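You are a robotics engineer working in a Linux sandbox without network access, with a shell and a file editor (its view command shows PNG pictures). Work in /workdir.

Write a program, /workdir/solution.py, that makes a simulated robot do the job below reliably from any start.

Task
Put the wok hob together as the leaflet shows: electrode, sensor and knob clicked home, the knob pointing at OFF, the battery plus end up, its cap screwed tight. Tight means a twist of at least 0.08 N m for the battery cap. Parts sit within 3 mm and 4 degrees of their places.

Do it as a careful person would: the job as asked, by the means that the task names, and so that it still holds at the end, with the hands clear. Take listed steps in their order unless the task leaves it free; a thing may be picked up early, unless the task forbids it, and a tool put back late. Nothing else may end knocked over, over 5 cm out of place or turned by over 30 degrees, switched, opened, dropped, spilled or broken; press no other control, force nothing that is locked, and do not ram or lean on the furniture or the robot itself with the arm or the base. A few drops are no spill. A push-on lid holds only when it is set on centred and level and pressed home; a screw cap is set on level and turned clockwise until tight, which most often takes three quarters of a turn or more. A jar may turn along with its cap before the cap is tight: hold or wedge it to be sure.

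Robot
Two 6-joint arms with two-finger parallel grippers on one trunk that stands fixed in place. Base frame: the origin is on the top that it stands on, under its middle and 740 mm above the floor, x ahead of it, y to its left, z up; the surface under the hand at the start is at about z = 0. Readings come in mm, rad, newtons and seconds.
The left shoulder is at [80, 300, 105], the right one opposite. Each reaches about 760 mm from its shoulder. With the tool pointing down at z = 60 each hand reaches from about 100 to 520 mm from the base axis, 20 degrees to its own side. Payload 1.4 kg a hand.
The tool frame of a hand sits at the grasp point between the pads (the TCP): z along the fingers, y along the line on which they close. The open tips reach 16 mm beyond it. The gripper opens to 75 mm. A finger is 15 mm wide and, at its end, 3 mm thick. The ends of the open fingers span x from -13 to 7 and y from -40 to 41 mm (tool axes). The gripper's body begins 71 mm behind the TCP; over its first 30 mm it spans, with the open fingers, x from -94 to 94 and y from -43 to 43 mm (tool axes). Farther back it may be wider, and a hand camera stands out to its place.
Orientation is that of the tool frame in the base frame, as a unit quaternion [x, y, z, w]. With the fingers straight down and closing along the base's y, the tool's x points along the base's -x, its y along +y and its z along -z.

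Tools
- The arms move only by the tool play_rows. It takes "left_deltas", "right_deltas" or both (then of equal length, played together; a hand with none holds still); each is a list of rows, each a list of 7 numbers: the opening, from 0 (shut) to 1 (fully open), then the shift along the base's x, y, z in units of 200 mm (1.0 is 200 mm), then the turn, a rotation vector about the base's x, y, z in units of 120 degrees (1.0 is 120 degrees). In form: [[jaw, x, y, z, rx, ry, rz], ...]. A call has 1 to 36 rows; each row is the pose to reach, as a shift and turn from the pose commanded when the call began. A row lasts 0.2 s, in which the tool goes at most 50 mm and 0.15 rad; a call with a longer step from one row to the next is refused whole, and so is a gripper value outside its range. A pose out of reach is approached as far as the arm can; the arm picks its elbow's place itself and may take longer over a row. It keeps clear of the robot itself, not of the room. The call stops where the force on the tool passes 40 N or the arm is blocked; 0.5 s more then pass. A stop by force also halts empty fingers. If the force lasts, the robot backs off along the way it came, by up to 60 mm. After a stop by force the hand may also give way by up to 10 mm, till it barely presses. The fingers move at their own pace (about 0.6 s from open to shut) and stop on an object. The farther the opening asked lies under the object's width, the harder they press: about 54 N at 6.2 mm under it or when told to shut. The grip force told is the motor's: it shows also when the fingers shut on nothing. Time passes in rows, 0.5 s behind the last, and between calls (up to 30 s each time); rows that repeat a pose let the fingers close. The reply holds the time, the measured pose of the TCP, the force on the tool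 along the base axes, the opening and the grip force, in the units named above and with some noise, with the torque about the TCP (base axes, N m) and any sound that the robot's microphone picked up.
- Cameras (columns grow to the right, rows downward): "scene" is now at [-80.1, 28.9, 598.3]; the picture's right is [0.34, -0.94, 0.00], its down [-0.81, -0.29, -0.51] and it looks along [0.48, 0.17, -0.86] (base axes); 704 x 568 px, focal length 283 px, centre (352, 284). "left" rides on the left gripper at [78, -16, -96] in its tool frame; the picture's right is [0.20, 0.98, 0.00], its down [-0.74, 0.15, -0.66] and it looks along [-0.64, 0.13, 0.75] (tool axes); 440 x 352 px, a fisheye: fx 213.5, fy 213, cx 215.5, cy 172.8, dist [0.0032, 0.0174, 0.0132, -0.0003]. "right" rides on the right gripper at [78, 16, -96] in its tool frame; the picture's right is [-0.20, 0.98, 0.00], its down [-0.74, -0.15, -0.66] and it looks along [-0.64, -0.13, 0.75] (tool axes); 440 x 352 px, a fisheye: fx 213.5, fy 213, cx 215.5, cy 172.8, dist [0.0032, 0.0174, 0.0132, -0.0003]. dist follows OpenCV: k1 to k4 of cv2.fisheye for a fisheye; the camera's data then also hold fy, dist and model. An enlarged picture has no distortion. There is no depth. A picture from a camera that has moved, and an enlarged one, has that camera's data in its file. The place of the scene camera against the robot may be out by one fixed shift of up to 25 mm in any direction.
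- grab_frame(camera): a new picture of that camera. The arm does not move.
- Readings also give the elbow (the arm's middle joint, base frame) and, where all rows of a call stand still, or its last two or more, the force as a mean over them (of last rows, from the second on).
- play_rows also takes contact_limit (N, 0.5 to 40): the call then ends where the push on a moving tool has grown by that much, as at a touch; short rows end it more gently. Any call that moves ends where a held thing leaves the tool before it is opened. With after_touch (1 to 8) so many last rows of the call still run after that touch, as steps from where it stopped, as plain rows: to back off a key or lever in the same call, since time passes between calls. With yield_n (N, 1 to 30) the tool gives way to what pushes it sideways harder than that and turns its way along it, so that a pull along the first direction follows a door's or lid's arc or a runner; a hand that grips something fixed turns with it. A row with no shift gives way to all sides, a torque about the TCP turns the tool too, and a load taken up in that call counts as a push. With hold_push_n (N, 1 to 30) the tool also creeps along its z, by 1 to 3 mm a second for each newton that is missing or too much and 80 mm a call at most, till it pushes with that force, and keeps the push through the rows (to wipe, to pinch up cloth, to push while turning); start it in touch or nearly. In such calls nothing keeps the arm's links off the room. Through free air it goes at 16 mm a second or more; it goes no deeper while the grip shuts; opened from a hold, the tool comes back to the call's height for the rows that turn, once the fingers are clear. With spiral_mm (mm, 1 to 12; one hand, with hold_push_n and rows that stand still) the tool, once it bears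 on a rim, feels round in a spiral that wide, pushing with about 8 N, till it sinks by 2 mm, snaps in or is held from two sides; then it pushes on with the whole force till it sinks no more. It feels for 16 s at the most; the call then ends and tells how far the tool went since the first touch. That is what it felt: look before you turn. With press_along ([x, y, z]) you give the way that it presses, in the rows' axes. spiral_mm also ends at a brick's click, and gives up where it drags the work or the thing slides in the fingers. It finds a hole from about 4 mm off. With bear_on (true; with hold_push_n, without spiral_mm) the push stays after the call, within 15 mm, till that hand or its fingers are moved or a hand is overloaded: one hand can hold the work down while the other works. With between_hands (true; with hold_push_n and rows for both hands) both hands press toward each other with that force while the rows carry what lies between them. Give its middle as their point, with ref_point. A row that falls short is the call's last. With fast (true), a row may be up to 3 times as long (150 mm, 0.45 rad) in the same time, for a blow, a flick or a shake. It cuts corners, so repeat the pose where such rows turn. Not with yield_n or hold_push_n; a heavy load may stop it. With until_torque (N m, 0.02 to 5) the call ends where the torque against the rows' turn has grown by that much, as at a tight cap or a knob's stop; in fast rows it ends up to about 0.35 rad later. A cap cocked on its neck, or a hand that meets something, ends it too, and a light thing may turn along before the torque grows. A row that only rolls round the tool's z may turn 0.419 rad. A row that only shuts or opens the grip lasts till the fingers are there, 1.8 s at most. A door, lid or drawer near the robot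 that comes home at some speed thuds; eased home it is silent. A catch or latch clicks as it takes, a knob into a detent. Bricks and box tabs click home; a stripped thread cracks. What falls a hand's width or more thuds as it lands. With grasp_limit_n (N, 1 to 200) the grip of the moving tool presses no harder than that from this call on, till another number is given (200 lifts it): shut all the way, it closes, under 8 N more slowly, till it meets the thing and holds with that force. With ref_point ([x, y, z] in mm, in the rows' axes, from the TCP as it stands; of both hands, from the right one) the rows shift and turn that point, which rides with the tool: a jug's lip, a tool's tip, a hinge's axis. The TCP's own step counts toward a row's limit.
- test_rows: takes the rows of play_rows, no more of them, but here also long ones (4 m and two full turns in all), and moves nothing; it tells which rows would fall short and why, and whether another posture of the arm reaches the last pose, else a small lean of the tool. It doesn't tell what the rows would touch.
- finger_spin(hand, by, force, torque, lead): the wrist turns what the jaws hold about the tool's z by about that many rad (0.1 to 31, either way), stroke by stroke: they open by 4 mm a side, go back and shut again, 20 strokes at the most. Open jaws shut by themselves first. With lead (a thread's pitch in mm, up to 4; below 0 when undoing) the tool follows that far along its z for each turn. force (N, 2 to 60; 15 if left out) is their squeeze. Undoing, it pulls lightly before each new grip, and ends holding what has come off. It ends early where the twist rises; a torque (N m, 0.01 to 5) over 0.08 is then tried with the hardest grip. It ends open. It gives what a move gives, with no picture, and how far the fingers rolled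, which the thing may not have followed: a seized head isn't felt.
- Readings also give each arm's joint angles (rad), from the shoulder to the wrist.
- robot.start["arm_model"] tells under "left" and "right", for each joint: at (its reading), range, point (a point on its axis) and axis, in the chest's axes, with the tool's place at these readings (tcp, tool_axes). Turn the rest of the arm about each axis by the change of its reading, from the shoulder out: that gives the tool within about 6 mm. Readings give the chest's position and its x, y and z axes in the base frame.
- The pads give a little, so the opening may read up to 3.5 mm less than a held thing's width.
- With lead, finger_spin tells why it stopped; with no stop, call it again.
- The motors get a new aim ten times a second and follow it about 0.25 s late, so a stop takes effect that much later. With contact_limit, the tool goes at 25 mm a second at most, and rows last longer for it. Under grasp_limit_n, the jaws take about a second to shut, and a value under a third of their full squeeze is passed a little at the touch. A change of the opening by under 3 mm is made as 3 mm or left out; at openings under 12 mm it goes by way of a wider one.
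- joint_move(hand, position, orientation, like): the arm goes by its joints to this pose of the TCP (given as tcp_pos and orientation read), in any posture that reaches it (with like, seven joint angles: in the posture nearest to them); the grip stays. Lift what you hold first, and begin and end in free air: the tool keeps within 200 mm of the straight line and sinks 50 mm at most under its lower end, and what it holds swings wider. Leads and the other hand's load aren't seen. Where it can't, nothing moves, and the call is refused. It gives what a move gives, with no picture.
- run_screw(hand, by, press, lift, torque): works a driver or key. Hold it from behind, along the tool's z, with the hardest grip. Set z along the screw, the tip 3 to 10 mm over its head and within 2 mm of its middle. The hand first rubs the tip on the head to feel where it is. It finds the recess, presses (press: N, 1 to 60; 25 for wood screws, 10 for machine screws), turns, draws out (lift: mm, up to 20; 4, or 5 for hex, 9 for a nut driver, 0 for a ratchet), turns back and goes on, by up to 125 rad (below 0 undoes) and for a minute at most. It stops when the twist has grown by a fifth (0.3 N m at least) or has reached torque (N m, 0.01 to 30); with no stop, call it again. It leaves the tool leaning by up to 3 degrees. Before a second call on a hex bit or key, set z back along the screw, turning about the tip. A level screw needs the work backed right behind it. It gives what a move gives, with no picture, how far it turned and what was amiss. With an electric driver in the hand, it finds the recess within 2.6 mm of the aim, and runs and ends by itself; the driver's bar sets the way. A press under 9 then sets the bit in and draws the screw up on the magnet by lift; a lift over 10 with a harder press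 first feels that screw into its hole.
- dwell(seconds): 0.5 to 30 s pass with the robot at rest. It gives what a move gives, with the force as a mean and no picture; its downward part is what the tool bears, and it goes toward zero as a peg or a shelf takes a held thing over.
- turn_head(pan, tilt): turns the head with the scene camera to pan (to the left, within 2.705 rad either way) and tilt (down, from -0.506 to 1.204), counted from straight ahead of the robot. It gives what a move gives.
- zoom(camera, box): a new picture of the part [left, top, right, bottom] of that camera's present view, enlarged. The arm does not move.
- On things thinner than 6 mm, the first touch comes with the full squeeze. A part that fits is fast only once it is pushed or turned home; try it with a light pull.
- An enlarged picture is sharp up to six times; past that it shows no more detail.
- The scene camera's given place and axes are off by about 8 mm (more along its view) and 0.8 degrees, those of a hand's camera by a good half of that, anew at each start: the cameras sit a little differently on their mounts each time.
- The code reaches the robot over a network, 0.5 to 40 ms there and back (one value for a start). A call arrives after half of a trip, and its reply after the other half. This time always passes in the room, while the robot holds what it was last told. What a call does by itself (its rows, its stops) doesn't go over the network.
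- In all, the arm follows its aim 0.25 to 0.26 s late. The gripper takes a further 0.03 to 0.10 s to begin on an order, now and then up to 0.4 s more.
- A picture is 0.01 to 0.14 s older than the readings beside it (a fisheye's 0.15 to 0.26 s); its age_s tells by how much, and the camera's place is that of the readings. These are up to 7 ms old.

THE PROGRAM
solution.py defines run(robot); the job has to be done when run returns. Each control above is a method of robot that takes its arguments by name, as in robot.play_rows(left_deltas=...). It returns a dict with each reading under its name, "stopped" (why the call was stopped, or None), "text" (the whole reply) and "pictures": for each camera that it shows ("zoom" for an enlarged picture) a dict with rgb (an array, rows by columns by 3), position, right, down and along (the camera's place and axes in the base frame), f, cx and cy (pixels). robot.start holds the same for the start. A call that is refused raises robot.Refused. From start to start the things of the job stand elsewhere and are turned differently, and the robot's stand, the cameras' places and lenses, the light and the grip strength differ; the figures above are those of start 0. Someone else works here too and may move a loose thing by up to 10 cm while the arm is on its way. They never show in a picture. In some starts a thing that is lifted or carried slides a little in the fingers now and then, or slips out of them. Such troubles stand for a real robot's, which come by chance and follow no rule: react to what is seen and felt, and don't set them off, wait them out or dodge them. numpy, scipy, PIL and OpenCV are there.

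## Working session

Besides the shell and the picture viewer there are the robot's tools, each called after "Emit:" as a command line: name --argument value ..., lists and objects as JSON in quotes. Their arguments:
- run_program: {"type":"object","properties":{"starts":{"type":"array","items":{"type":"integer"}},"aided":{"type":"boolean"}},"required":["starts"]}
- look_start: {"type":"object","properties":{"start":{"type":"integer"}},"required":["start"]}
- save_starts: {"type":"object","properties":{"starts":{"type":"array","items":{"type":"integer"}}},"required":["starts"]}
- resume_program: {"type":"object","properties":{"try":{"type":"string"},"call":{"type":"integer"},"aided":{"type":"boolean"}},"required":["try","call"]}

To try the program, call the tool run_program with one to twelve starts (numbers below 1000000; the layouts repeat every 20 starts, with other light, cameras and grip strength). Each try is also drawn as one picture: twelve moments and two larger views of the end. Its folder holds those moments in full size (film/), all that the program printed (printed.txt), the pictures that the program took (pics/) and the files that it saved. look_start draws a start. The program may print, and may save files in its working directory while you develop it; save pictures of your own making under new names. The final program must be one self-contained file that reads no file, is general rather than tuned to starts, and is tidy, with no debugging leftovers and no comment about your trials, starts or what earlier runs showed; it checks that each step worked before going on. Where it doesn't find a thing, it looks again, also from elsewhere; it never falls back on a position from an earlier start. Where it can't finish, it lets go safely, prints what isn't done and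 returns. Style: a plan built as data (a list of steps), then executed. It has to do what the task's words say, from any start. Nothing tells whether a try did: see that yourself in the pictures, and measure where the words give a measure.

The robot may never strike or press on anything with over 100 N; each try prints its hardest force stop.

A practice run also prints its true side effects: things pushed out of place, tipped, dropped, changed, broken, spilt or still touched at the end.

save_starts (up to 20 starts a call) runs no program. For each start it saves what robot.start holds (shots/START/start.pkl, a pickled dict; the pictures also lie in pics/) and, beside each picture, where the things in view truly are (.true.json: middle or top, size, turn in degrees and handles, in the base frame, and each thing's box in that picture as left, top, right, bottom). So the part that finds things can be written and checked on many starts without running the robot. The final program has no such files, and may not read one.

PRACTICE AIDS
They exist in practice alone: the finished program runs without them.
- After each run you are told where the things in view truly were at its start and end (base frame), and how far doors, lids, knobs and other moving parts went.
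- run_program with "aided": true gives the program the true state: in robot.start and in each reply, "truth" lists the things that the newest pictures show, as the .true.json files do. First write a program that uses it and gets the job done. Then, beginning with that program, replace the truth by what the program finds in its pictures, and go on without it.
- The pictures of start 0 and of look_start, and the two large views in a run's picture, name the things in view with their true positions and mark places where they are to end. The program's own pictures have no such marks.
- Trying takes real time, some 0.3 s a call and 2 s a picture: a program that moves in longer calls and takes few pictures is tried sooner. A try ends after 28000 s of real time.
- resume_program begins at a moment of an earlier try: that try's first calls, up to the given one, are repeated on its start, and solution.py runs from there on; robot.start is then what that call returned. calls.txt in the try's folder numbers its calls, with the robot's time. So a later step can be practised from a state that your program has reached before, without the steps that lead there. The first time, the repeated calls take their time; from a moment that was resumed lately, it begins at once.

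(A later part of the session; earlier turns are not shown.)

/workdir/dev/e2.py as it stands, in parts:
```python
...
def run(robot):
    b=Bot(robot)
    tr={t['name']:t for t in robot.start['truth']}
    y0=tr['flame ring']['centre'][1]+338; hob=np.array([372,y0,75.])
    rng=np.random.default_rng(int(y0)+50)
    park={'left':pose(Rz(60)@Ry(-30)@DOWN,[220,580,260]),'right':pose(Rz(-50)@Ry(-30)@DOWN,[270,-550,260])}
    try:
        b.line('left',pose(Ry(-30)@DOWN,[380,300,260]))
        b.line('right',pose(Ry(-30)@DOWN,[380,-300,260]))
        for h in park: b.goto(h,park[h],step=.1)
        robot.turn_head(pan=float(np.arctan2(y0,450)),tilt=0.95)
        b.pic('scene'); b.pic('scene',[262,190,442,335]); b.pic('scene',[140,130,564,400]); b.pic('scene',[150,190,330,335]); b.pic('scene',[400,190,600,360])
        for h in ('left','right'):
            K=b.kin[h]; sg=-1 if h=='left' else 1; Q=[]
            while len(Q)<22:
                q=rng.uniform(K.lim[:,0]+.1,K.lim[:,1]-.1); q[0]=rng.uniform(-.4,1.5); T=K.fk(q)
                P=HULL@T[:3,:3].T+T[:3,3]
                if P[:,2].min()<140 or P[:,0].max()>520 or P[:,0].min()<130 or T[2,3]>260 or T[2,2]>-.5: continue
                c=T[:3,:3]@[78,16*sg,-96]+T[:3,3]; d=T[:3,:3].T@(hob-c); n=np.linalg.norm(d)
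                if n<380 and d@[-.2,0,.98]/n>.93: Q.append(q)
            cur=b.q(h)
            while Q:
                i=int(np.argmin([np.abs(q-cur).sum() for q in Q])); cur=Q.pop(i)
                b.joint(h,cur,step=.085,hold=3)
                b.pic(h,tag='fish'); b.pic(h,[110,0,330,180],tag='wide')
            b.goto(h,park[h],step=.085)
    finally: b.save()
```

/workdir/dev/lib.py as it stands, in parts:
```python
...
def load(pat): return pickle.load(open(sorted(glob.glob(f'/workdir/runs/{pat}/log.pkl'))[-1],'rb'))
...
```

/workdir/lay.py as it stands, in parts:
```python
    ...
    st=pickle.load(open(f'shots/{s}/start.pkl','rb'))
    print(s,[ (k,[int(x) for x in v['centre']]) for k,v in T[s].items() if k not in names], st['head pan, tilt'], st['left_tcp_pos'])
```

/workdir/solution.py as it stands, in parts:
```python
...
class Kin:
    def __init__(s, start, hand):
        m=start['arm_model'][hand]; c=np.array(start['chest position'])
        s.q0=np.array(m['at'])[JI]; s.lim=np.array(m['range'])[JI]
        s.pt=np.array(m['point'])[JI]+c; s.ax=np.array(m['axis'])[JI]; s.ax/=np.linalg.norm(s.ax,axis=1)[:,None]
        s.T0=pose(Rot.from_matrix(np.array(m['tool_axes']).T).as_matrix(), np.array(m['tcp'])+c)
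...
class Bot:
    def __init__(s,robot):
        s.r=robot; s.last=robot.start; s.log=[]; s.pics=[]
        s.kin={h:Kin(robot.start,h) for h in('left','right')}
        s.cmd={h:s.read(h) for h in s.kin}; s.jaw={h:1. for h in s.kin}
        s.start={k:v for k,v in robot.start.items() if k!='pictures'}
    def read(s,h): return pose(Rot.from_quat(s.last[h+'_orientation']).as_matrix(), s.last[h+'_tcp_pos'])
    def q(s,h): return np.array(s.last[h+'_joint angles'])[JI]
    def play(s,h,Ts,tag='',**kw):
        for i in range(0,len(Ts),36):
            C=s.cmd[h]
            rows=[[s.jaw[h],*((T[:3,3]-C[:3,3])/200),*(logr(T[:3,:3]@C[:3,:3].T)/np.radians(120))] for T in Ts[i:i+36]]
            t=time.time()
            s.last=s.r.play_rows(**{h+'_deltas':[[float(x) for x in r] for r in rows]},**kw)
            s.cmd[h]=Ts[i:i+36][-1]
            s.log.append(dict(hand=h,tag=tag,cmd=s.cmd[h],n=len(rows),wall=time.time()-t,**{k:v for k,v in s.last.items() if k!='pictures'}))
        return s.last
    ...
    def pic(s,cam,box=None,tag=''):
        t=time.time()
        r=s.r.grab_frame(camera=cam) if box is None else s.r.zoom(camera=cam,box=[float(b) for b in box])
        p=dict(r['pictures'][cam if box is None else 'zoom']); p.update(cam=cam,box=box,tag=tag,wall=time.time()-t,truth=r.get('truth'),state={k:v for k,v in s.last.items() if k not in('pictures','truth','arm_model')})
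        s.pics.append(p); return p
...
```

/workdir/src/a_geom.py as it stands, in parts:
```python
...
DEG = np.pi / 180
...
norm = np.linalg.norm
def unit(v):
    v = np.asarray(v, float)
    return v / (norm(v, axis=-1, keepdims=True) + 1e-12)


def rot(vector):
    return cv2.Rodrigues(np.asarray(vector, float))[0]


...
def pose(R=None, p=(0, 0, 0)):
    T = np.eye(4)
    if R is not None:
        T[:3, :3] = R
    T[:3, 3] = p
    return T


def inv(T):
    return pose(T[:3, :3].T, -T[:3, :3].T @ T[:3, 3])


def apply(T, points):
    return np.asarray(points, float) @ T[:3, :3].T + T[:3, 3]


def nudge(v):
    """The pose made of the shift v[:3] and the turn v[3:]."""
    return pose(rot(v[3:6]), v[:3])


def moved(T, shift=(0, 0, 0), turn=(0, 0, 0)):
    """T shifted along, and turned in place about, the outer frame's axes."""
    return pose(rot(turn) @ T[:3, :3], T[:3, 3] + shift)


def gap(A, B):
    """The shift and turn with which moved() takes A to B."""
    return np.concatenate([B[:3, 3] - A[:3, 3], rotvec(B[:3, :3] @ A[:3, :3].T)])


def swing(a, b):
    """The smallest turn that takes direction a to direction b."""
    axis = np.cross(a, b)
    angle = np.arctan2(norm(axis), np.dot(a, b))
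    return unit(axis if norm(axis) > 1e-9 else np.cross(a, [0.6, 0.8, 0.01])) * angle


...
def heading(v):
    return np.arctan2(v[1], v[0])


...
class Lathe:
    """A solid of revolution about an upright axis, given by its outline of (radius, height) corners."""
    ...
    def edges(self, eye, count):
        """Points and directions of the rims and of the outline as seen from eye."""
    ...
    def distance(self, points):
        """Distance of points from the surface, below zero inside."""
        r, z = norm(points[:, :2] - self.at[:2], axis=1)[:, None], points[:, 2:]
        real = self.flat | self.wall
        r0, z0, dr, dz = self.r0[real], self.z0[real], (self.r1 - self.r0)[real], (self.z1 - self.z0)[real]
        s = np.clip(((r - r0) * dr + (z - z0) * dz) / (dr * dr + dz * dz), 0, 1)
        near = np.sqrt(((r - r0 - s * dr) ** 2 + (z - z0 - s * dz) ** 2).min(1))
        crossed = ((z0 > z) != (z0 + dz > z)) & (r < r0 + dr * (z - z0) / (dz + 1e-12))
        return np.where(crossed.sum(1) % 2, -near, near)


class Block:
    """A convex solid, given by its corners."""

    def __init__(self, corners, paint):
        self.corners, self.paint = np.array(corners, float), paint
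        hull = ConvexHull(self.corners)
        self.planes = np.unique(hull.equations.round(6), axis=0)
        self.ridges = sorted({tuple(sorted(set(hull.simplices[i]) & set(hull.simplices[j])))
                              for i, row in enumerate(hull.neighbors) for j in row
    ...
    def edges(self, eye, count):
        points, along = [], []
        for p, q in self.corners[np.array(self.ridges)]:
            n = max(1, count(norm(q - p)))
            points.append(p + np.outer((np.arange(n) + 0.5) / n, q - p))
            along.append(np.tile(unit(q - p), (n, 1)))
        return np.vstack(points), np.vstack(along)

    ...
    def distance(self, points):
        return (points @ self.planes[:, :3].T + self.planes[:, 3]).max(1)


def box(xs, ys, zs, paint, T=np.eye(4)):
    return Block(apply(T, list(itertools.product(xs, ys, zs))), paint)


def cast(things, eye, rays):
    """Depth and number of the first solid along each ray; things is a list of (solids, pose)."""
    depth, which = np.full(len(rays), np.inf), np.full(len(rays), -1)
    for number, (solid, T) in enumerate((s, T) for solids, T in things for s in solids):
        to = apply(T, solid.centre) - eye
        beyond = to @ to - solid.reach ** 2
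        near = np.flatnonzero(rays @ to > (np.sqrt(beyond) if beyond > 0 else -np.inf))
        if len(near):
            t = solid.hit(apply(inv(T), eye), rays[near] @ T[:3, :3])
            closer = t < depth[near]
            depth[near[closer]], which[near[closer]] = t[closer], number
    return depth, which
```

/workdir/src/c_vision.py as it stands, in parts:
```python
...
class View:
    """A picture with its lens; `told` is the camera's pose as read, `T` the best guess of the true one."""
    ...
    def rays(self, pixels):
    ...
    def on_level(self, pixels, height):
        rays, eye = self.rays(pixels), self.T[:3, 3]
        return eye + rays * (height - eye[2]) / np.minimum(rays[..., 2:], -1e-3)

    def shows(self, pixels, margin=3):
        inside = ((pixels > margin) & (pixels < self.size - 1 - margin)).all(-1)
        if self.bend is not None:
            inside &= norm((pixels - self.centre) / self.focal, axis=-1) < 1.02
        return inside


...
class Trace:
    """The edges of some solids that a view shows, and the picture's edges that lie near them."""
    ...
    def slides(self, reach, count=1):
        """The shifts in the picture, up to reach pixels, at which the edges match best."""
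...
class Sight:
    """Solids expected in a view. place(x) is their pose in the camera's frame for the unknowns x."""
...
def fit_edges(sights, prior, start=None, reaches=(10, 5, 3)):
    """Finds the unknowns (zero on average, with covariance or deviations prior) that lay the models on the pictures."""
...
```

```bash
cd /workdir/src; python3 - <<'EOF'
s=open('a_geom.py').read()
s=s.replace('''        return np.where(crossed.sum(1) % 2, -near, near)
''','''        return np.where(crossed.sum(1) % 2, -near, near)

    def skin(self, spacing):
        """Points spread over the surface."""
        points = []
        for p, q in zip(self.outline, np.roll(self.outline, -1, 0)):
            for r, z in np.linspace(p, q, int(norm(q - p) / spacing * (p[0] + q[0] > 0)) + 1, endpoint=False):
                a = np.linspace(0, 2 * np.pi, int(2 * np.pi * r / spacing) + 1 + 3 * (r > 2), endpoint=False)
                points.append(np.stack([r * np.cos(a), r * np.sin(a), z + 0 * a], 1))
        return np.vstack(points) + self.at
''')
s=s.replace('''        return (points @ self.planes[:, :3].T + self.planes[:, 3]).max(1)
''','''        return (points @ self.planes[:, :3].T + self.planes[:, 3]).max(1)

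    def skin(self, spacing):
        points = [self.corners, self.edges(None, lambda length: int(length / spacing))[0]]
        for a, b, c in self.corners[ConvexHull(self.corners).simplices]:
            n = int(2 * max(norm(b - a), norm(c - a)) / spacing) + 1
            points.append([a + (i * (b - a) + j * (c - a)) / n for i in range(n) for j in range(n - i)])
        return np.vstack(points)
''')
s=s.replace('''def cast(things''','''def skin(solids, spacing):
    """Points over the outside of some solids, about spacing apart."""
    points = np.vstack([s.skin(spacing) for s in solids])
    points = points[np.min([s.distance(points) for s in solids], 0) > -0.5]
    kept = []
    while len(points):
        kept.append(points[0])
        points = points[norm(points - points[0], axis=1) > 0.7 * spacing]
    return np.array(kept)


def distance(things, points, enough):
    """Distance of each point from the nearest solid, told up to enough; things is a list of (solids, pose)."""
    flat = points.reshape(-1, 3)
    result, squares = np.full(len(flat), float(enough)), (flat * flat).sum(1)
    for solids, T in things:
        for solid in solids:
            c = apply(T, solid.centre)
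            near = np.flatnonzero(squares - 2 * (flat @ c) < (solid.reach + enough) ** 2 - c @ c)
            if len(near):
                result[near] = np.minimum(result[near], solid.distance(apply(inv(T), flat[near])))
    return result.reshape(points.shape[:-1])


def cast(things''')
open('a_geom.py','w').write(s)
EOF
cat > b_shapes.py <<'EOF'
# ---------------------------------------------------------------- the hob, its parts and the gripper
# The world frame is the hob's: on the table under the middle of the case, x toward its back, y to the left.

BURNER, SPINDLE, WELL = (35.3, 0), (-100, -75), (-100, 75)
WHITE_SOCKET, BRASS_SOCKET = (-10.8, 44.05), (-10.8, -44.05)


def tube(inner, outer, low, high, paint, at=(0, 0)):
    return Lathe([(inner, low), (outer, low), (outer, high), (inner, high)], paint, at)


HOB = [box((-138, 138), (-125, 125), (26.2, 72), 'cream'),
       Lathe([(0, 72), (83.5, 72), (80.1, 78), (0, 78)], 'steel', BURNER),
       tube(15.45, 22.9, 78, 91.3, 'steel', BURNER),
       tube(3.55, 7.9, 78, 87.4, 'white', WHITE_SOCKET),
       tube(4.7, 7.9, 78, 87.4, 'brass', BRASS_SOCKET),
       tube(0, 3.95, 72, 93, 'brass', SPINDLE),
       tube(8.05, 10.65, 72, 82.5, 'black', WELL)]
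BOARD = [box((-154.7, 155), (-400, 400), (0, 11.7), 'wood'), box((-140, -110), (-385, -245), (12, 26), 'wood')]
KEEP_CLEAR = [box((225, 600), (-900, 900), (0, 290), None), box((340, 600), (-1200, 1200), (0, 900), None),
              box((-150, 170), (-640, -400), (0, 82), None), box((-110, 130), (-620, -415), (0, 120), None),
              box((-115, 170), (455, 640), (0, 45), None), box((-250, 400), (630, 1100), (0, 90), None)]

FINGER = [Block([(x, y, z) for z, xs, t in ((16, (-7, 7), 3), (-15, (-28, 7), 8)) for x in xs for y in (0, t)], 'black'),
          Block([(x, y, z) for z, xs, t in ((-15, (-28, 7), 8), (-66, (-94, 7), 24)) for x in xs for y in (0, t)], 'black')]
PALM = [box((-94, 7), (-48, 48), (-97, -66), 'black'), tube(0, 31, -195, -97, 'black', (-44, 0))]
CAMERA_CASE = box((-12, 12), (-12, 12), (-25, -1), 'black')
FULL_OPENING = 75.0


def finger_poses(opening):
    return pose(p=Y * opening / 2), pose(np.diag([1, -1, 1]), -Y * opening / 2)


EOF
cat > d_arm.py <<'EOF'
# ---------------------------------------------------------------- arms

class Trouble(Exception):
    """A step that didn't work out."""


def link(axis, angle, shift):
    """Poses that shift and then turn about one of their own axes, for an array of angles."""
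    T = np.zeros(np.shape(angle) + (4, 4))
    i, j = (axis + 1) % 3, (axis + 2) % 3
    T[..., axis, axis] = T[..., 3, 3] = 1
    T[..., i, i] = T[..., j, j] = np.cos(angle)
    T[..., j, i], T[..., i, j], T[..., :3, 3] = np.sin(angle), -np.sin(angle), shift
    return T


def place(frames, points):
    """The points as carried by each of many frames."""
    return np.asarray(points, float) @ np.swapaxes(frames[..., :3, :3], -1, -2) + frames[..., None, :3, 3]


class Kinematics:
    """An arm's links, and the errors between its readings and its true pose, learnt from its camera's views."""

    JOINTS, AXES = [0, 1, 3, 4, 5, 6], (2, 1, 1, 1, 0, 2)
    SHOULDER, UPPER, FORE, WRIST, TOOL = (20, 0, 105), 264, (-60, 0, 245.1), 74.1, np.array([44.1, 0, 166.25])
    MASSES = ((1, 1.47, (0, 0, 132)), (2, 0.98, (-30, 0, 122)), (3, 0.47, (-28, 0, 52)), (4, 0.4, (0, 0, 35)),
              (5, 0.75, (9, 0, 71)))
    BASE, ZERO, SAG, MOUNT = (slice(i, i + 6) for i in range(0, 24, 6))

    def __init__(self, hand, start):
        self.hand, self.side = hand, 1 if hand == 'right' else -1
        model = start['arm_model'][hand]
        self.low, self.high = np.array(model['range'])[self.JOINTS].T
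        self.foot = np.array([*model['point'][0][:2], 0.0])
        self.signs = np.array([self.side, 1, 1, 1, self.side, self.side])
        self.told_mount = inv(self.told_pose(start)) @ View(start['pictures'][hand], hand).told
        self.stand = np.eye(4)
        self.usual = np.zeros(24)
        self.usual[self.SAG] = np.array([0.04, 0.04, 0.02, 0.25, 0.25, 0.25]) * DEG
        self.doubt = np.diag(np.r_[20, 20, 4, np.array([0.5, 0.8, 1, 0.7, 0.6, 1, 3, 2, 1.5]) * DEG,
                                   np.array([0.01, 0.03, 0.05, 0.15, 0.2, 0.2]) * DEG,
                                   5, 5, 5, np.full(3, 0.7 * DEG)] ** 2)
        self.errors, self.spread, self.fixes = self.usual.copy(), self.doubt, []

    def told_pose(self, reading):
        return pose(Rotation.from_quat(reading[self.hand + '_orientation']).as_matrix(), reading[self.hand + '_tcp_pos'])

    def chain(self, q, T=np.eye(4)):
        """The frames of the six links and of the tool, for one or many sets of joint angles."""
        angles = (q - [0, 0, 0, 0, np.pi / 2, 0]) * self.signs
        frames = []
        for i, shift in enumerate((self.foot, self.SHOULDER, Z * self.UPPER, self.FORE, Z * self.WRIST, 0)):
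            T = T @ link(self.AXES[i], angles[..., i], shift)
            frames.append(T)
        return frames + [T @ pose(p=self.TOOL)]

    def jacobian(self, frames):
        axes = np.array([f[:3, a] for f, a in zip(frames, self.AXES)]) * self.signs[:, None]
        return np.vstack([np.cross(axes, [frames[6][:3, 3] - f[:3, 3] for f in frames[:6]]).T, axes.T])

    def weight_torque(self, q):
        frames, torque = self.chain(q), np.zeros(np.shape(q))
        for k, mass, centre in self.MASSES:
            centre = place(frames[k], [centre])[..., 0, :]
            for i in range(1, k + 1):
                arm, axis = centre - frames[i][..., :3, 3], frames[i][..., :3, self.AXES[i]]
                torque[..., i] += 0.00981 * mass * (arm[..., 0] * axis[..., 1] - arm[..., 1] * axis[..., 0])
        return torque * self.signs

    def base(self, errors=None):
        """The robot's base frame in the world, as this arm has it."""
        errors = self.errors if errors is None else errors
        return self.stand @ pose(p=self.foot) @ nudge(errors[self.BASE]) @ pose(p=-self.foot)

    def frames(self, q, errors=None, torque=None):
        """The true frames in the world for joint angles as read."""
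        errors = self.errors if errors is None else errors
        torque = self.weight_torque(q) if torque is None else torque
        return self.chain(q + errors[self.ZERO] + errors[self.SAG] * torque, self.base(errors))

    def mount(self, errors=None):
        return self.told_mount @ nudge((self.errors if errors is None else errors)[self.MOUNT])

    def ideal_joints(self, T):
        R = T[..., :3, :3]
        wrist = T[..., :3, 3] - R @ self.TOOL - self.foot
        yaw = np.arctan2(wrist[..., 1], wrist[..., 0])
        R = link(2, -yaw, 0)[..., :3, :3] @ R
        pitch = np.arctan2(R[..., 0, 2], R[..., 2, 2]) % (2 * np.pi)
        out = np.hypot(wrist[..., 0], wrist[..., 1]) - self.SHOULDER[0] - self.WRIST * np.sin(pitch)
        up = wrist[..., 2] - self.SHOULDER[2] - self.WRIST * np.cos(pitch)
        fore = norm(self.FORE)
        with np.errstate(invalid='ignore'):
            bend = np.arccos((out ** 2 + up ** 2 - self.UPPER ** 2 - fore ** 2) / (2 * self.UPPER * fore))
        lift = np.arctan2(out, up) - np.arctan2(fore * np.sin(bend), self.UPPER + fore * np.cos(bend))
        elbow = bend - np.arctan2(self.FORE[0], self.FORE[2])
        angles = [yaw, lift, elbow, pitch - lift - elbow, -np.arcsin(np.clip(R[..., 1, 2], -1, 1)),
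                  np.arctan2(R[..., 1, 0], R[..., 1, 1])]
        return np.stack(angles, -1) * self.signs + [0, 0, 0, 0, np.pi / 2, 0]

    def joints(self, T):
        """The readings at which the tool truly has the world pose T; not a number where it is out of reach."""
        q = self.ideal_joints(inv(self.base()) @ T) - self.errors[self.ZERO]
        return q - self.errors[self.SAG] * self.weight_torque(q)

    def slack(self, q):
        """How far the joints are from their stops and from a straight elbow."""
        low = np.maximum(self.low, [-9, -9, 0.45, -9, 0.25, -9])
        high = np.minimum(self.high, [9, 9, 9, 9, np.pi - 0.25, 9])
        return np.nan_to_num(np.minimum(q - low, high - q).min(-1), nan=-1.0)

    def camera_slopes(self, q):
        """The camera's poses at the joint angles q, and how they change, in their own frames, with each error."""
        torque = self.weight_torque(q)
        poses = [self.frames(q, e, torque)[6] @ self.mount(e) for e in self.errors + 1e-6 * np.eye(25, 24, -1)]
        change = np.linalg.inv(poses[0]) @ np.array(poses[1:]) / 1e-6
        return poses[0], np.moveaxis(change[..., (0, 1, 2, 2, 0, 1), (3, 3, 3, 1, 2, 0)], 0, -1)

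    def learn(self):
        """Fits the errors to all camera poses measured so far; poses that disagree with the rest count less."""
        q, seen, weights = (np.array(v) for v in zip(*self.fixes))
        stiffness = np.linalg.inv(self.doubt)
        for turn in range(4):
            poses, J = self.camera_slopes(q)
            miss = np.array([gap(np.eye(4), inv(a) @ b) for a, b in zip(poses, seen)])
            trust = 1 / (1 + (turn > 1) * np.einsum('ni,nij,nj->n', miss, weights, miss) / 20)
            JW = np.swapaxes(J, 1, 2) @ (weights * trust[:, None, None])
            self.spread = np.linalg.inv(stiffness + (JW @ J).sum(0))
            self.errors = self.errors + self.spread @ (np.einsum('nij,nj->i', JW, miss)
                                                       - stiffness @ (self.errors - self.usual))


class Arm(Kinematics):
    """An arm's state, its bulk and its moves."""

    # Balls that cover the links: link, first centre, last centre, number, radius.
    LINK_BALLS = ((0, (5, 0, 25), (15, 0, 105), 3, 47), (1, (0, 0, 50), (0, 0, 170), 4, 30),
                  (1, (0, 0, 210), (0, 0, 264), 2, 48), (2, (-55, 0, 55), (-60, 0, 245), 6, 37),
                  (3, (-65, 0, 35), (-70, 0, 74), 2, 42), (5, (0, 0, 0), (0, 0, 50), 3, 34))

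    def __init__(self, link_to, hand, start):
        super().__init__(hand, start)
        self.link = link_to
        self.aim, self.jaw = self.told_pose(start), FULL_OPENING
        self.load = None
        self.radii = np.concatenate([[r] * n for *_, n, r in self.LINK_BALLS])
        self.skins = {}
        for fine, tip, rest in ((True, 4, 12), (False, 14, 26)):
            stalk = np.linspace((-20, 0, -135), apply(self.told_mount, -12 * Z), 7)
            self.skins[fine] = (np.vstack([skin(FINGER[:1], tip), skin(FINGER[1:], rest)]),
                                np.vstack([skin(PALM[:1], 1.4 * rest), stalk,
                                           apply(self.told_mount, skin([CAMERA_CASE], rest))]))

    def read(self, name):
        return self.link.reading[f'{self.hand}_{name}']

    @property
    def opening(self):
        return float(self.read('opening'))

    @property
    def q(self):
        """The joint angles as read, sharpened by the finer reading of the tool's place."""
        q = np.array(self.read('joint angles'))[self.JOINTS]
        frames = self.chain(q)
        J, weight = self.jacobian(frames), np.repeat([0.1, 0.0007], 3) ** -2
        miss = gap(frames[6], self.told_pose(self.link.reading))
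        return q + np.linalg.solve(J.T @ (J * weight[:, None]) + np.eye(6) / 0.0004 ** 2, J.T @ (weight * miss))

    @property
    def tool(self):
        return self.frames(self.q)[6]

    def balls(self, frames):
        return np.concatenate([place(frames[k], np.linspace(a, b, n)) for k, a, b, n, _ in self.LINK_BALLS], -2)

    def hand_points(self, opening, fine):
        finger, rest = self.skins[fine]
        return np.vstack([apply(T, finger) for T in finger_poses(opening)] + [rest])

    def gripper(self, tool):
        return [(FINGER, tool @ T) for T in finger_poses(self.opening)] + [(PALM, tool)]

    def bulk(self):
        """The arm as things that hide others from a camera."""
        frames = self.frames(self.q)
        things = [([CAMERA_CASE], frames[6] @ self.mount())] + self.gripper(frames[6])
        for k, a, b, _, r in self.LINK_BALLS[:-1]:
            way = np.subtract(b, a)
            things.append(([tube(0, 0.9 * r, -0.7 * r, norm(way) + 0.7 * r, None)],
                           frames[k] @ pose(rot(swing(Z, unit(way))), a)))
        return things

    def play(self, poses, **options):
        """Plays tool poses given in the frame of the readings. Tells why the arm was stopped, if it was."""
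        for i in range(0, len(poses), 36):
            rows = [[self.jaw / FULL_OPENING, *gap(self.aim, T) / np.repeat([200, 120 * DEG], 3)]
                    for T in poses[i:i + 36]]
            reply = self.link.call('play_rows', **{self.hand + '_deltas': np.array(rows).tolist()}, **options)
            if reply['stopped']:
                self.aim = self.told_pose(reply)
                return reply['stopped']
            self.aim = poses[i:i + 36][-1]
        return None

    def follow(self, corners, pace=1.0, rest=1, **options):
        """Goes straight, in joint angles, through the corners, easing in and out."""
        corners = np.array([self.ideal_joints(self.aim), *corners])
        if not np.isfinite(corners[0]).all():
            corners[0] = self.q
        way = np.vstack([np.linspace(a, b, 24, endpoint=False) for a, b in zip(corners, corners[1:])] + [corners[-1]])
        poses = self.chain(way)[6]
        steps = [gap(a, b) for a, b in zip(poses, poses[1:])]
        rows = np.cumsum([0] + [max(norm(s[:3]) / 42, norm(s[3:]) / 0.13) / pace + 1e-9 for s in steps])
        count = int(np.ceil(rows[-1] + min(rows[-1], 2)))
        speed = np.minimum(np.minimum(np.arange(count), np.arange(count)[::-1]) + 1, 3)
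        marks = np.cumsum(speed) / speed.sum() * rows[-1]
        poses = list(self.chain(np.stack([np.interp(marks, rows, a) for a in way.T], 1))[6])
        return self.play(poses + poses[-1:] * rest, **options)

    def grip(self, opening, **options):
        self.jaw = float(np.clip(opening, 0, FULL_OPENING))
        return self.play([self.aim] * 2, **options)


EOF
cat > e_cell.py <<'EOF'
# ---------------------------------------------------------------- the work cell: moving about and looking

class Link:
    """Passes calls to the robot and keeps its latest readings."""

    def __init__(self, robot):
        self.robot, self.reading = robot, robot.start

    def call(self, name, **arguments):
        try:
            reply = getattr(self.robot, name)(**arguments)
        except self.robot.Refused as refusal:
            raise Trouble(f'{name} was refused: {refusal}') from None
        if 'left_tcp_pos' in reply:
            self.reading = reply
        return reply


WORLD = np.eye(4)
POSTURE_NOISE = np.diag(np.repeat([0.35, 0.08 * DEG], 3) ** 2)


class Cell:
    """The two arms, the three cameras and what stands between them."""

    def __init__(self, robot):
        self.link = Link(robot)
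        self.arms = {hand: Arm(self.link, hand, robot.start) for hand in ('left', 'right')}
        self.lenses = {name: View(picture, name) for name, picture in robot.start['pictures'].items()}
        self.parts = {}

    def other(self, arm):
        return next(a for a in self.arms.values() if a is not arm)

    def things(self, but=()):
        return [(HOB + BOARD, WORLD)] + [(p.solids, p.T) for p in self.parts.values()
                                         if p.T is not None and p not in but]

    # ------------------------------------------------------------ free moves

    def room(self, arm, frames, points, but=(), enough=30.0):
        """The free room around the arm and the given points of its hand: to the things, and to the robot itself."""
        balls, hand = arm.balls(frames), place(frames[6], points)
        things = self.things(but) + [(KEEP_CLEAR, WORLD)]
        outer, radii = balls[:, 3:], arm.radii[3:]
        to_things = np.minimum(np.minimum(distance(things, hand, enough), hand[..., 2]).min(1),
                               (np.minimum(distance(things, outer, enough + 50), outer[..., 2]) - radii).min(1))
        hand = place(frames[6], arm.hand_points(FULL_OPENING, False)[::2])
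        other = self.other(arm)
        theirs = other.frames(other.q)
        mast = apply(arm.base(), np.linspace((20, 0, 20), (-120, 0, 560), 12))
        fixed = np.vstack([other.balls(theirs), mast, apply(theirs[6], other.hand_points(other.opening, False)[::4])])
        sizes = np.r_[other.radii, [50] * len(mast), [15] * (len(fixed) - len(mast) - len(other.radii))]

        def apart(a, a_size, b, b_size):
            square = (a * a).sum(-1)[..., :, None] + (b * b).sum(-1)[..., None, :] - 2 * a @ np.swapaxes(b, -1, -2)
            return (np.sqrt(np.abs(square)) - np.reshape(a_size, (-1, 1)) - b_size).min((-1, -2))

        to_robot = np.min([apart(hand, 0, balls[:, :13], arm.radii[:13]), apart(hand, 0, fixed, sizes),
                           apart(balls[:, 15:], arm.radii[15:], balls[:, :7], arm.radii[:7]),
                           apart(outer, radii, fixed, sizes)], 0)
        return to_things, to_robot

    def route(self, arm, goal, opening):
        """Corners of a clear way to the joint angles goal, or None."""
        start, points = arm.q, arm.hand_points(opening, False)
        if arm.load is not None:
            points = np.vstack([points, apply(arm.load.in_hand, arm.load.points)])

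        def room(q):
            return np.minimum(*self.room(arm, arm.frames(q), points, [arm.load]))

        ends = np.array([start, goal])
        end_room, end_places = room(ends), place(arm.frames(ends)[6], points[::20])

        def clear(a, b):
            q = np.linspace(a, b, int(np.abs(b - a) @ [550, 550, 450, 250, 200, 130] / 25) + 2)
            away = norm(place(arm.frames(q)[6], points[::20])[:, None] - end_places, axis=-1).min(-1)
            return (room(q) > np.minimum(22, (end_room - 3 + 0.15 * away).min(1))).all()

        if clear(start, goal):
            return [goal]

        def raised(q):
            T = arm.frames(q)[6]
            outward = np.cross(unit((T[:3, 3] - apply(arm.base(), arm.foot)) * [1, 1, 0]), Z)
            found = [arm.joints(moved(T, Z * up, outward * lean * DEG))
                     for up, lean in ((40, 0), (40, 10), (90, 0), (90, 20), (160, 10), (160, 35))]
            return [[]] + [[r] for r in found if arm.slack(r) > 0.02 and clear(q, r)]

        def length(way):
            return sum(np.abs(b - a) @ [1.3, 1.3, 1.1, 1, 1, 0.8] for a, b in zip(way, way[1:]))

        pairs = list(itertools.product(raised(start), raised(goal)))
        half = (start + goal) / 2
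        middles = [[np.array([half[0], lift, elbow, 1.0, np.pi / 2, half[5]])]
                   for lift, elbow in ((0.0, 1.4), (-0.4, 1.8), (-0.2, 1.3))]
        middles += [[np.array([q[0], -0.2, 1.4, 1.0, np.pi / 2, q[5]]) for q in ends]]
        for group in ([[]], middles):
            for way in sorted(([start, *a, *m, *b, goal] for a, b in pairs for m in group), key=length)[:50]:
                if all(clear(a, b) for a, b in zip(way, way[1:])):
                    return way[1:]
        return None

    def travel(self, arm, goal, opening=None):
        """Takes the arm through free air to the joint angles goal."""
        way = self.route(arm, goal, max(arm.opening, opening or 0))
        if way is None:
            raise Trouble(f'the {arm.hand} arm has no clear way')
        if opening is not None:
            arm.jaw = opening
        stop = arm.follow(way, pace=1.0 if arm.load is None else 0.8, rest=2)
        if stop:
            raise Trouble(f'the {arm.hand} arm was stopped: {stop}')

    def park(self, arm):
        goal = np.array([-0.75, -0.25, 1.45, 1.2, np.pi / 2, 0])
        if np.abs(arm.q - goal).max() > 0.1:
            self.travel(arm, goal)

    # ------------------------------------------------------------ pictures

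    def camera_pose(self, camera):
        return self.lenses[camera].T if camera == 'scene' else self.arms[camera].tool @ self.arms[camera].mount()

    def look(self, camera, points=None, margin=0.0):
        """A picture, enlarged around the points and margin mm more if any are given. None if they are out of view."""
        lens = self.lenses[camera]
        lens.T = self.camera_pose(camera)
        if points is None:
            picture = self.link.call('grab_frame', camera=camera)['pictures'][camera]
        else:
            points = np.reshape(points, (-1, 3))
            pixels = lens.pixels(points)
            if not lens.shows(pixels).any():
                return None
            low, high = np.maximum(pixels.min(0), 0), np.minimum(pixels.max(0), lens.size)
            shape = lens.size / lens.size[0] if camera == 'scene' else np.ones(2)
            extra = 2 * margin * lens.focal[0] / norm(points.mean(0) - lens.T[:3, 3])
            widest = lens.size[0] if camera == 'scene' else 250
            size = shape * np.clip(((high - low + extra) / shape).max(), lens.size[0] / 6, widest)
            low = np.clip((low + high - size) / 2, 0, lens.size - size)
            picture = self.link.call('zoom', camera=camera, box=np.r_[low, low + size].tolist())['pictures']['zoom']
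        view = View(picture, camera)
        view.T = lens.T
        view.robot = [thing for arm in self.arms.values() for thing in arm.bulk()]
        return view

    def landmarks(self, views, T, solids=HOB + BOARD):
        """Sights of the hob for views of one camera whose pose is T, nudged by the first six unknowns."""
        def blockers(view):
            return lambda x: [(s, inv(T @ nudge(x)) @ P) for s, P in view.robot + self.things()[1:]]

        return [Sight(view, solids, lambda x: inv(T @ nudge(x)), blockers(view)) for view in views]

    def find_camera(self, views, doubt):
        """Fits the pose of a camera to the hob in its views, searching as widely as the doubt asks."""
        T, first = views[0].T, views[0]
        start = np.zeros(6)
        off = np.sqrt(np.trace(doubt[3:, 3:]) + np.trace(doubt[:3, :3]) / norm(T[:3, 3] - 72 * Z) ** 2)
        if off * first.focal[0] > 4:
            tries = []
            for roll in (0, -3 * DEG, 3 * DEG) if off > 2 * DEG else (0,):
                sight, = self.landmarks([first], T @ pose(rot(Z * roll)))
                trace = Trace(first, HOB, sight.place(start), sight.blockers(start))
                if len(trace.at) < 30:
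                    continue
                middle = trace.at.mean(0)
                for shift in trace.slides(min(2.5 * off, 0.25) * first.focal[0], 2):
                    turn = T[:3, :3].T @ swing(first.rays(middle + shift), first.rays(middle)) + Z * roll
                    tries.append(fit_edges(self.landmarks([first], T), doubt, np.r_[0, 0, 0, turn], (14, 8, 4)))
            if tries:
                start = max(tries, key=lambda fit: fit.share).x
        return fit_edges(self.landmarks(views, T), doubt, start, (8, 4, 3))

    def take_bearings(self, arm, views):
        """Learns the arm's errors from views of the hob that its camera has just taken."""
        q = arm.q
        J = arm.camera_slopes(q)[1]
        doubt = 4 * (J @ arm.spread @ J.T + POSTURE_NOISE)
        fit = self.find_camera(views, doubt)
        note('bearings', arm.hand, fit.share, fit.counts, fit.x[:3], fit.x[3:] / DEG)  # dev
        if fit.share < 0.6 or sum(fit.counts) < 80:
            return False
        known = np.linalg.inv(fit.spread)
        alone = np.linalg.inv(known - 0.999 * np.linalg.inv(doubt))
        arm.fixes.append((q, views[0].T @ nudge(alone @ known @ fit.x), np.linalg.inv(alone + POSTURE_NOISE)))
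        arm.learn()
        for view in views:
            view.T = view.T @ nudge(fit.x)
        return True

    # ------------------------------------------------------------ getting to know the place

    def raise_arms(self):
        """Lifts both hands from where they start and swings them out of the head camera's view."""
        for arm in self.arms.values():
            up = arm.ideal_joints(moved(arm.aim, (-10, 0, 150), -32 * DEG * Y))
            arm.follow([up, np.array([-0.75, -0.25, 1.45, 1.2, np.pi / 2, 0])])

    def find_hob(self):
        """Finds the hob with the head camera, which fixes the world frame and that camera's true pose in it."""
        for pan in (0.15, 0.6, -0.35):
            self.link.call('turn_head', pan=pan, tilt=1.0)
            view = self.lenses['scene'] = View(self.link.call('grab_frame', camera='scene')['pictures']['scene'], 'scene')
            view.robot, tries = [], []
            doubt = np.diag(np.repeat([25, 1.5 * DEG], 3) ** 2)
            for y, yaw in itertools.product(range(-150, 400, 130), (0, -8 * DEG, 8 * DEG)):
                hob = pose(rot(Z * yaw), (370, y, 0))
                trace = Trace(view, HOB, inv(view.told) @ hob, spacing=3)
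                if len(trace.at) > 50:
                    at = view.pixels(apply(hob, 72 * Z)) + trace.slides(0.11 * view.focal[0])[0]
                    hob[:2, 3] = view.on_level(at, 72)[:2]
                    T = inv(hob) @ view.told
                    fit = fit_edges(self.landmarks([view], T, HOB), doubt, reaches=(10, 6, 3, 3))
                    tries.append((fit.share, T @ nudge(fit.x)))
            for _, view.T in sorted(tries, key=lambda t: -t[0])[:3]:
                views = [self.look('scene', HOB[0].corners, 15)]
                if views[0] is None:
                    continue
                views[0].robot = []
                fit = self.find_camera(views, doubt / 9)
                note('hob', fit.share, [round(t[0], 2) for t in tries])  # dev
                if fit.share < 0.75:
                    continue
                view.T = views[0].T = view.T @ nudge(fit.x)
                stand = view.T @ inv(view.told)
                R = rot(Z * heading(stand[:3, 0]))
                for arm in self.arms.values():
                    arm.stand = pose(R, (view.T[:3, 3] - R @ view.told[:3, 3]) * [1, 1, 0])
                views += [self.look('scene', [(x, y, 0) for x in (-170, 170) for y in ys])
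                          for ys in ((100, 420), (-420, -100))]
                fit = fit_edges(self.landmarks([v for v in views if v], view.T), doubt / 25, reaches=(6, 4, 3))
                view.T = view.T @ nudge(fit.x)
                note('scene', fit.shares, fit.x[:3], fit.x[3:] / DEG, inv(arm.stand)[:3, 3])  # dev
                return
        raise Trouble('the hob is not in sight')

    def viewpoints(self, arm, target, distances, heights, lowest):
        """Joint angles at which the hand's camera sees the target above its fingertips, with the hand in free air."""
        poses = []
        for far, height, side, roll in itertools.product(distances, heights, range(0, 360, 20), range(0, 360, 30)):
            R = rot(Z * side * DEG) @ rot(Y * (90 + height) * DEG) @ rot(Z * roll * DEG)
            poses.append(pose(R @ rot(-20 * DEG * X), target - far * R[:, 2]))
        q = arm.joints(np.array(poses) @ inv(arm.mount()))
        q = q[arm.slack(q) > 0.1]
        frames, points = arm.frames(q), arm.hand_points(FULL_OPENING, False)
        free = np.minimum(*self.room(arm, frames, points, enough=45)) > 40
        return q[free & (place(frames[6], points)[..., 2].min(1) > lowest) & (frames[6][:, 2, 2] < -0.3)]

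    def calibrate(self, arm):
        """Shows the hob to the hand's camera from the postures that tell most about the arm's errors."""
        options = self.viewpoints(arm, np.array([0, 0, 72.0]), (230, 290, 360), (30, 45, 60, 75), 150)
        noise = 4 * POSTURE_NOISE
        for _ in range(12):
            poses, J = arm.camera_slopes(options)
            gain = np.linalg.slogdet(J @ arm.spread @ np.swapaxes(J, 1, 2) + noise)[1]
            if not arm.fixes:
                gain = poses[:, 2, 3] / 30
            best = np.argmax(gain - 0.8 * norm(options - arm.q, axis=1))
            q, options = options[best], np.delete(options, best, 0)
            if self.route(arm, q, FULL_OPENING) is None:
                continue
            self.travel(arm, q)
            views = [self.look(arm.hand), self.look(arm.hand, HOB[0].corners)]
            self.take_bearings(arm, [v for v in views if v])
            if len(arm.fixes) >= 7:
                note('errors', arm.errors[:3], arm.errors[3:18] / DEG, arm.errors[18:21], arm.errors[21:] / DEG)  # dev
                return
        raise Trouble(f'the {arm.hand} camera does not make out the hob')


EOF
cat > y_dev.py <<'EOF'
import time as _time, pickle as _pickle
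_T0=_time.time(); _LOG=dict(calls=[],views=[],notes=[]); _CELL=[]
def note(*a):
    with np.printoptions(precision=2,suppress=True,linewidth=250):
        s=' '.join(f'{x:.2f}' if isinstance(x,(float,np.floating)) else str(x) for x in a)
    s=f"[{_time.time()-_T0:.0f}s c{len(_LOG['calls'])} v{len(_LOG['views'])}] "+s
    _LOG['notes'].append(s)
    if _CELL: open('notes.txt','a').write(s+'\n')
    else: print(s)
def _hook():
    call,look,init=Link.call,Cell.look,Cell.__init__
    def call2(self,name,**kw):
        t=_time.time(); r=call(self,name,**kw)
        _LOG['calls'].append(dict(name=name,kw=kw,wall=_time.time()-t,r={k:v for k,v in r.items() if k!='pictures'}))
        if r.get('pictures'): self.lastpic=list(r['pictures'].values())[-1]
        if r.get('truth'): self.truth={**getattr(self,'truth',{}),**{t['name']:t for t in r['truth']}}
        extra=[l for l in r['text'].split('\n') if not l.startswith(('time','left_','right_','left joints','right joints','chest','head')) and 'times; it has' not in l and l.strip()]
        if extra or r.get('stopped'): note('   >',name,r.get('stopped'),extra)
        return r
    def look2(self,camera,*a,**kw):
        v=look(self,camera,*a,**kw)
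        if v is not None:
            p=dict(self.link.lastpic); p['rgb']=cv2.imencode('.png',np.asarray(p['rgb']))[1]
            v.id=len(_LOG['views'])
            _LOG['views'].append(dict(pic=p,cam=camera,T=v.T.copy(),call=len(_LOG['calls']),tag=getattr(self,'tag',''),parts={k:None if x.T is None else x.T.copy() for k,x in self.parts.items()},
              arms={h:dict(q=x.q,tool=x.tool,opening=x.opening,errors=x.errors.copy(),stand=x.stand,mount=x.mount(),load=x.load and (x.load.name,x.load.in_hand.copy())) for h,x in self.arms.items()}))
        return v
    def init2(self,robot):
        init(self,robot)
        if not hasattr(robot,'offline'): _CELL.append(self)
        _LOG['start']=robot.start; self.link.truth={t['name']:t for t in robot.start.get('truth') or []}
    Link.call,Cell.look,Cell.__init__=call2,look2,init2
_hook()
def _save():
    if _CELL: _LOG['fixes']={h:a.fixes for h,a in _CELL[0].arms.items()}
    note('wall in calls',sum(c['wall'] for c in _LOG['calls']),'cpu',_time.process_time())
    _pickle.dump(_LOG,open('log.pkl','wb'))
EOF
cd ../dev; cat > e4.py <<'EOF'
def run(robot):
    c=Cell(robot)
    try:
        c.raise_arms(); c.find_hob()
        for a in c.arms.values():
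            c.calibrate(a); c.park(a)
        L,R=c.arms['left'],c.arms['right']
        tr=c.link.truth; W=np.array([372,tr['flame ring']['centre'][1]+338,0.])
        class P: pass
        for n,t in tr.items():
            if 'size' in t and max(t['size'])<190 and n!='red tape gun':
                p=P(); p.solids=[tube(0,t['size'][0]/2,0,t['foot_top_z'][1],None)]; p.T=pose(p=(np.array(t['centre'])-W)*[1,1,0]); c.parts[n]=p
        for a,names in ((R,['spark electrode','flame sensor','hob battery','inner flame cover','inner flame crown','ring cover','flame ring','burner head']),(L,['hob knob','knob collar','battery cap','wok stand',WELL,SPINDLE,BRASS_SOCKET,WHITE_SOCKET,BURNER])):
            for n in names:
                if isinstance(n,str): ctr=np.array(tr[n]['centre'])-W; rad=max(tr[n]['size'])*.55+4
                else: ctr=np.array([*n,84.]); rad=27 if n==BURNER else 16
                for hs in ((16,22,28),(50,60)):
                    d=max(135,rad*2.4)
                    poses=[]
                    for far,height,side,roll in itertools.product((d,d+25,d+50),hs,range(0,360,15),range(0,360,30)):
                        Q=rot(Z*side*DEG)@rot(Y*(90+height)*DEG)@rot(Z*roll*DEG); poses.append((pose(Q@rot(-28*DEG*X),ctr-far*Q[:,2]),far/40+(height/4 if height<40 else 0)))
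                    q=a.joints(np.array([p[0] for p in poses])@inv(a.mount())); k=a.slack(q)>.08; q=q[k]; cost=np.array([p[1] for p in poses])[k]
                    k=np.minimum(*c.room(a,a.frames(q),a.hand_points(75,False)))>14; q=q[k]; cost=cost[k]+norm(q-a.q,axis=1)
                    for i in np.argsort(cost)[:60]:
                        eye=(a.frames(q[i])[6]@a.mount())[:3,3]
                        if isinstance(n,str) and cast(c.things([c.parts[n]])+[(KEEP_CLEAR,WORLD)],eye,unit(ctr-eye)[None])[0][0]<norm(ctr-eye): continue
                        if c.route(a,q[i],75) is None: continue
                        c.travel(a,q[i]); c.tag='fish'; c.take_bearings(a,[c.look(a.hand)]); c.tag=n; c.look(a.hand,ctr,rad); break
                    else: note('no view',n,hs)
            c.park(a)
            for n in names:
                c.tag=n
                if isinstance(n,str): c.look('scene',np.array(tr[n]['centre'])-W,max(tr[n]['size'])*.6)
        # gripper seen by other hand
        ctr=apply(R.base(),[300,-20,330.])
        for roll,op in ((90,40),(0,40),(-90,0),(0,75)):
            T=pose(rot(Z*60*DEG)@rot(Y*95*DEG)@rot(Z*roll*DEG),ctr); T=T@pose(p=(44,0,0))
            c.travel(R,R.joints(T),op); c.tag='grip'
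            c.look('scene',apply(R.tool,(-20,0,-60)),110);c.look('scene',apply(R.tool,(-10,0,-10)),35)
        for a in (R,L):
            if a is L: c.park(R); c.travel(L,L.fixes[0][0])
            else: c.travel(R,R.fixes[0][0])
            for op in (75,50,25,0):
                a.grip(op); c.tag='self'; c.look(a.hand,apply(a.tool,[(0,s*(op/2+10),z) for s in (-1,1) for z in (20,-40)]),5)
    finally: _save()
EOF
cat > mk.sh <<'EOF'
#!/bin/bash
cat /workdir/src/[a-y]_*.py $1 > /workdir/solution.py
EOF
chmod +x mk.sh; ./mk.sh e4.py; python3 -c "import lib"
```

```text
(no output)
```

Emit:
run_program --starts '[3]' --aided true

```text
start 3: the program ran to its end; ended at 255 s after 186 calls; force stops 0; side effects: none; picture: runs/006_start3/film.png
truly, at the start (base frame, mm): burner head middle [464.0, -75.0, 32.0], turned -90.0 degrees; flame ring middle [464.0, -208.0, 19.0], turned -90.0 degrees; ring cover middle [336.0, -208.0, 19.0], turned -90.0 degrees; inner flame crown middle [338.0, -104.0, 23.0], turned 32.0 degrees; inner flame cover middle [255.0, -58.0, 20.0], turned 57.0 degrees; wok stand middle [422.0, 364.0, 49.0], turned -2.0 degrees; knob collar middle [265.0, 419.0, 17.0], turned 47.0 degrees; hob battery middle [207.0, -232.0, 25.0], turned -142.0 degrees; spark electrode middle [198.0, -96.0, 6.0], turned -170.0 degrees; flame sensor middle [153.0, -180.0, 7.0], turned 142.0 degrees; hob knob middle [285.0, 304.0, 25.0], turned 175.0 degrees; battery cap middle [250.0, 501.0, 25.0], turned -126.0 degrees; orange t-shirt middle [368.0, -378.0, 36.0], its own corners (two of the hem, then the upper outer ends) [[372.0, -457.0, 5.0], [364.0, -385.0, 5.0], [466.0, -329.0, 5.0], [291.0, -433.0, 5.0]], the middle of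 its top edge [391.0, -294.0, 9.0], 21% lying open; washing basket middle [377.0, -381.0, 40.0], turned 0.0 degrees; wok hob case middle [372.0, 130.0, 53.0], turned -90.0 degrees; wok hob work board middle [372.0, 130.0, 13.0], turned -90.0 degrees
truly, at the end (base frame, mm): burner head middle [464.0, -75.0, 32.0], turned -90.0 degrees; flame ring middle [464.0, -208.0, 19.0], turned -90.0 degrees; ring cover middle [336.0, -208.0, 19.0], turned -90.0 degrees; inner flame crown middle [338.0, -104.0, 23.0], turned 32.0 degrees; inner flame cover middle [255.0, -58.0, 20.0], turned 57.0 degrees; wok stand middle [422.0, 364.0, 49.0], turned -2.0 degrees; knob collar middle [265.0, 419.0, 17.0], turned 47.0 degrees; hob battery middle [207.0, -232.0, 25.0], turned -142.0 degrees; spark electrode middle [198.0, -96.0, 6.0], turned -170.0 degrees; flame sensor middle [153.0, -180.0, 7.0], turned 142.0 degrees; hob knob middle [285.0, 304.0, 25.0], turned 175.0 degrees; battery cap middle [250.0, 501.0, 25.0], turned -126.0 degrees; wok hob case middle [372.0, 130.0, 53.0], turned -90.0 degrees; wok hob work board middle [372.0, 130.0, 13.0], turned -90.0 degrees; orange t-shirt middle [368.0, -378.0, 36.0], its own corners (two of the hem, then the upper outer ends) [[372.0, -457.0, 5.0], [364.0, -385.0, 5.0], [466.0, -329.0, 5.0], [291.0, -433.0, 5.0]], the middle of its top edge [391.0, -294.0, 9.0], 21% lying open; washing basket middle [377.0, -381.0, 40.0], turned 0.0 degrees
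1] [ 0.55 -0.03 -0.13] [ 0.07 -0.03  0.01]
[174s c86 v53]    > grab_frame None ['taken']
[174s c86 v54] bearings right 0.72 [54] [-0.6   0.09  0.28] [-0.04 -0.07 -0.1 ]
[184s c98 v63]    > grab_frame None ['taken']
[184s c98 v64] bearings left 0.91 [148] [-0.45  0.   -0.11] [-0.03  0.07 -0.02]
[187s c101 v65]    > grab_frame None ['taken']
[187s c101 v66] bearings left 0.85 [209] [ 0.2  -0.17  0.19] [0.01 0.23 0.07]
[191s c104 v67]    > grab_frame None ['taken']
[191s c104 v68] bearings left 0.88 [78] [0.1  1.   0.66] [-0.47 -0.03  0.15]
[194s c107 v69]    > grab_frame None ['taken']
[194s c107 v70] bearings left 0.97 [60] [-0.11 -0.14  0.03] [ 0.   -0.03 -0.  ]
[197s c110 v71]    > grab_frame None ['taken']
[197s c110 v72] bearings left 0.94 [49] [-0.55 -0.35 -0.27] [ 0.14 -0.06  0.01]
[200s c113 v73]    > grab_frame None ['taken']
[200s c113 v74] bearings left 0.98 [43] [-0.04 -0.11  0.02] [-0.    0.03 -0.03]
[203s c116 v75]    > grab_frame None ['taken']
[203s c116 v76] bearings left 0.93 [177] [ 0.66  0.01 -0.1 ] [0.07 0.11 0.2 ]
[206s c119 v77]    > grab_frame None ['taken']
[206s c119 v78] bearings left 0.90 [294] [ 0.77 -0.06 -0.01] [-0.1  -0.06 -0.07]
[209s c122 v79]    > grab_frame None ['taken']
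[209s c122 v80] bearings left 0.87 [407] [-0.12 -0.61  0.45] [ 0.01 -0.02  0.01]
[212s c125 v81]    > grab_frame None ['taken']
[212s c125 v82] bearings left 0.90 [489] [ 0.8  -0.05 -0.41] [-0.09  0.15 -0.  ]
[214s c128 v83]    > grab_frame None ['taken']
[215s c128 v84] bearings left 0.89 [240] [ 1.1  -0.01 -0.29] [-0.06  0.14  0.14]
[217s c131 v85]    > grab_frame None ['taken']
[217s c131 v86] bearings left 0.78 [355] [0.6  0.19 0.07] [-0.01  0.07  0.06]
[220s c134 v87]    > grab_frame None ['taken']
[220s c134 v88] bearings left 0.83 [394] [ 0.13 -0.44  0.79] [ 0.06 -0.13 -0.04]
[223s c137 v89]    > grab_frame None ['taken']
[223s c137 v90] bearings left 0.81 [396] [0.52 0.2  0.1 ] [-0.15  0.18  0.04]
[227s c140 v91]    > grab_frame None ['taken']
[227s c140 v92] bearings left 0.88 [350] [-0.12 -0.98  0.65] [ 0.05 -0.11 -0.01]
[229s c143 v93]    > grab_frame None ['taken']
[229s c143 v94] bearings left 0.84 [353] [ 0.77 -0.06  0.05] [-0.12  0.06 -0.02]
[232s c146 v95]    > grab_frame None ['taken']
[232s c146 v96] bearings left 0.83 [308] [ 0.12 -0.63  0.51] [ 0.07 -0.15 -0.02]
[235s c149 v97]    > grab_frame None ['taken']
[235s c149 v98] bearings left 0.84 [315] [ 0.81  0.23 -0.01] [-0.06  0.06 -0.  ]
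[272s c186 v119] wall in calls 209.88 cpu 63.11
```

```bash
cd /workdir; cat runs/006*/notes.txt | cut -c1-200
```

```text
cat: 'runs/006*/notes.txt': No such file or directory
```

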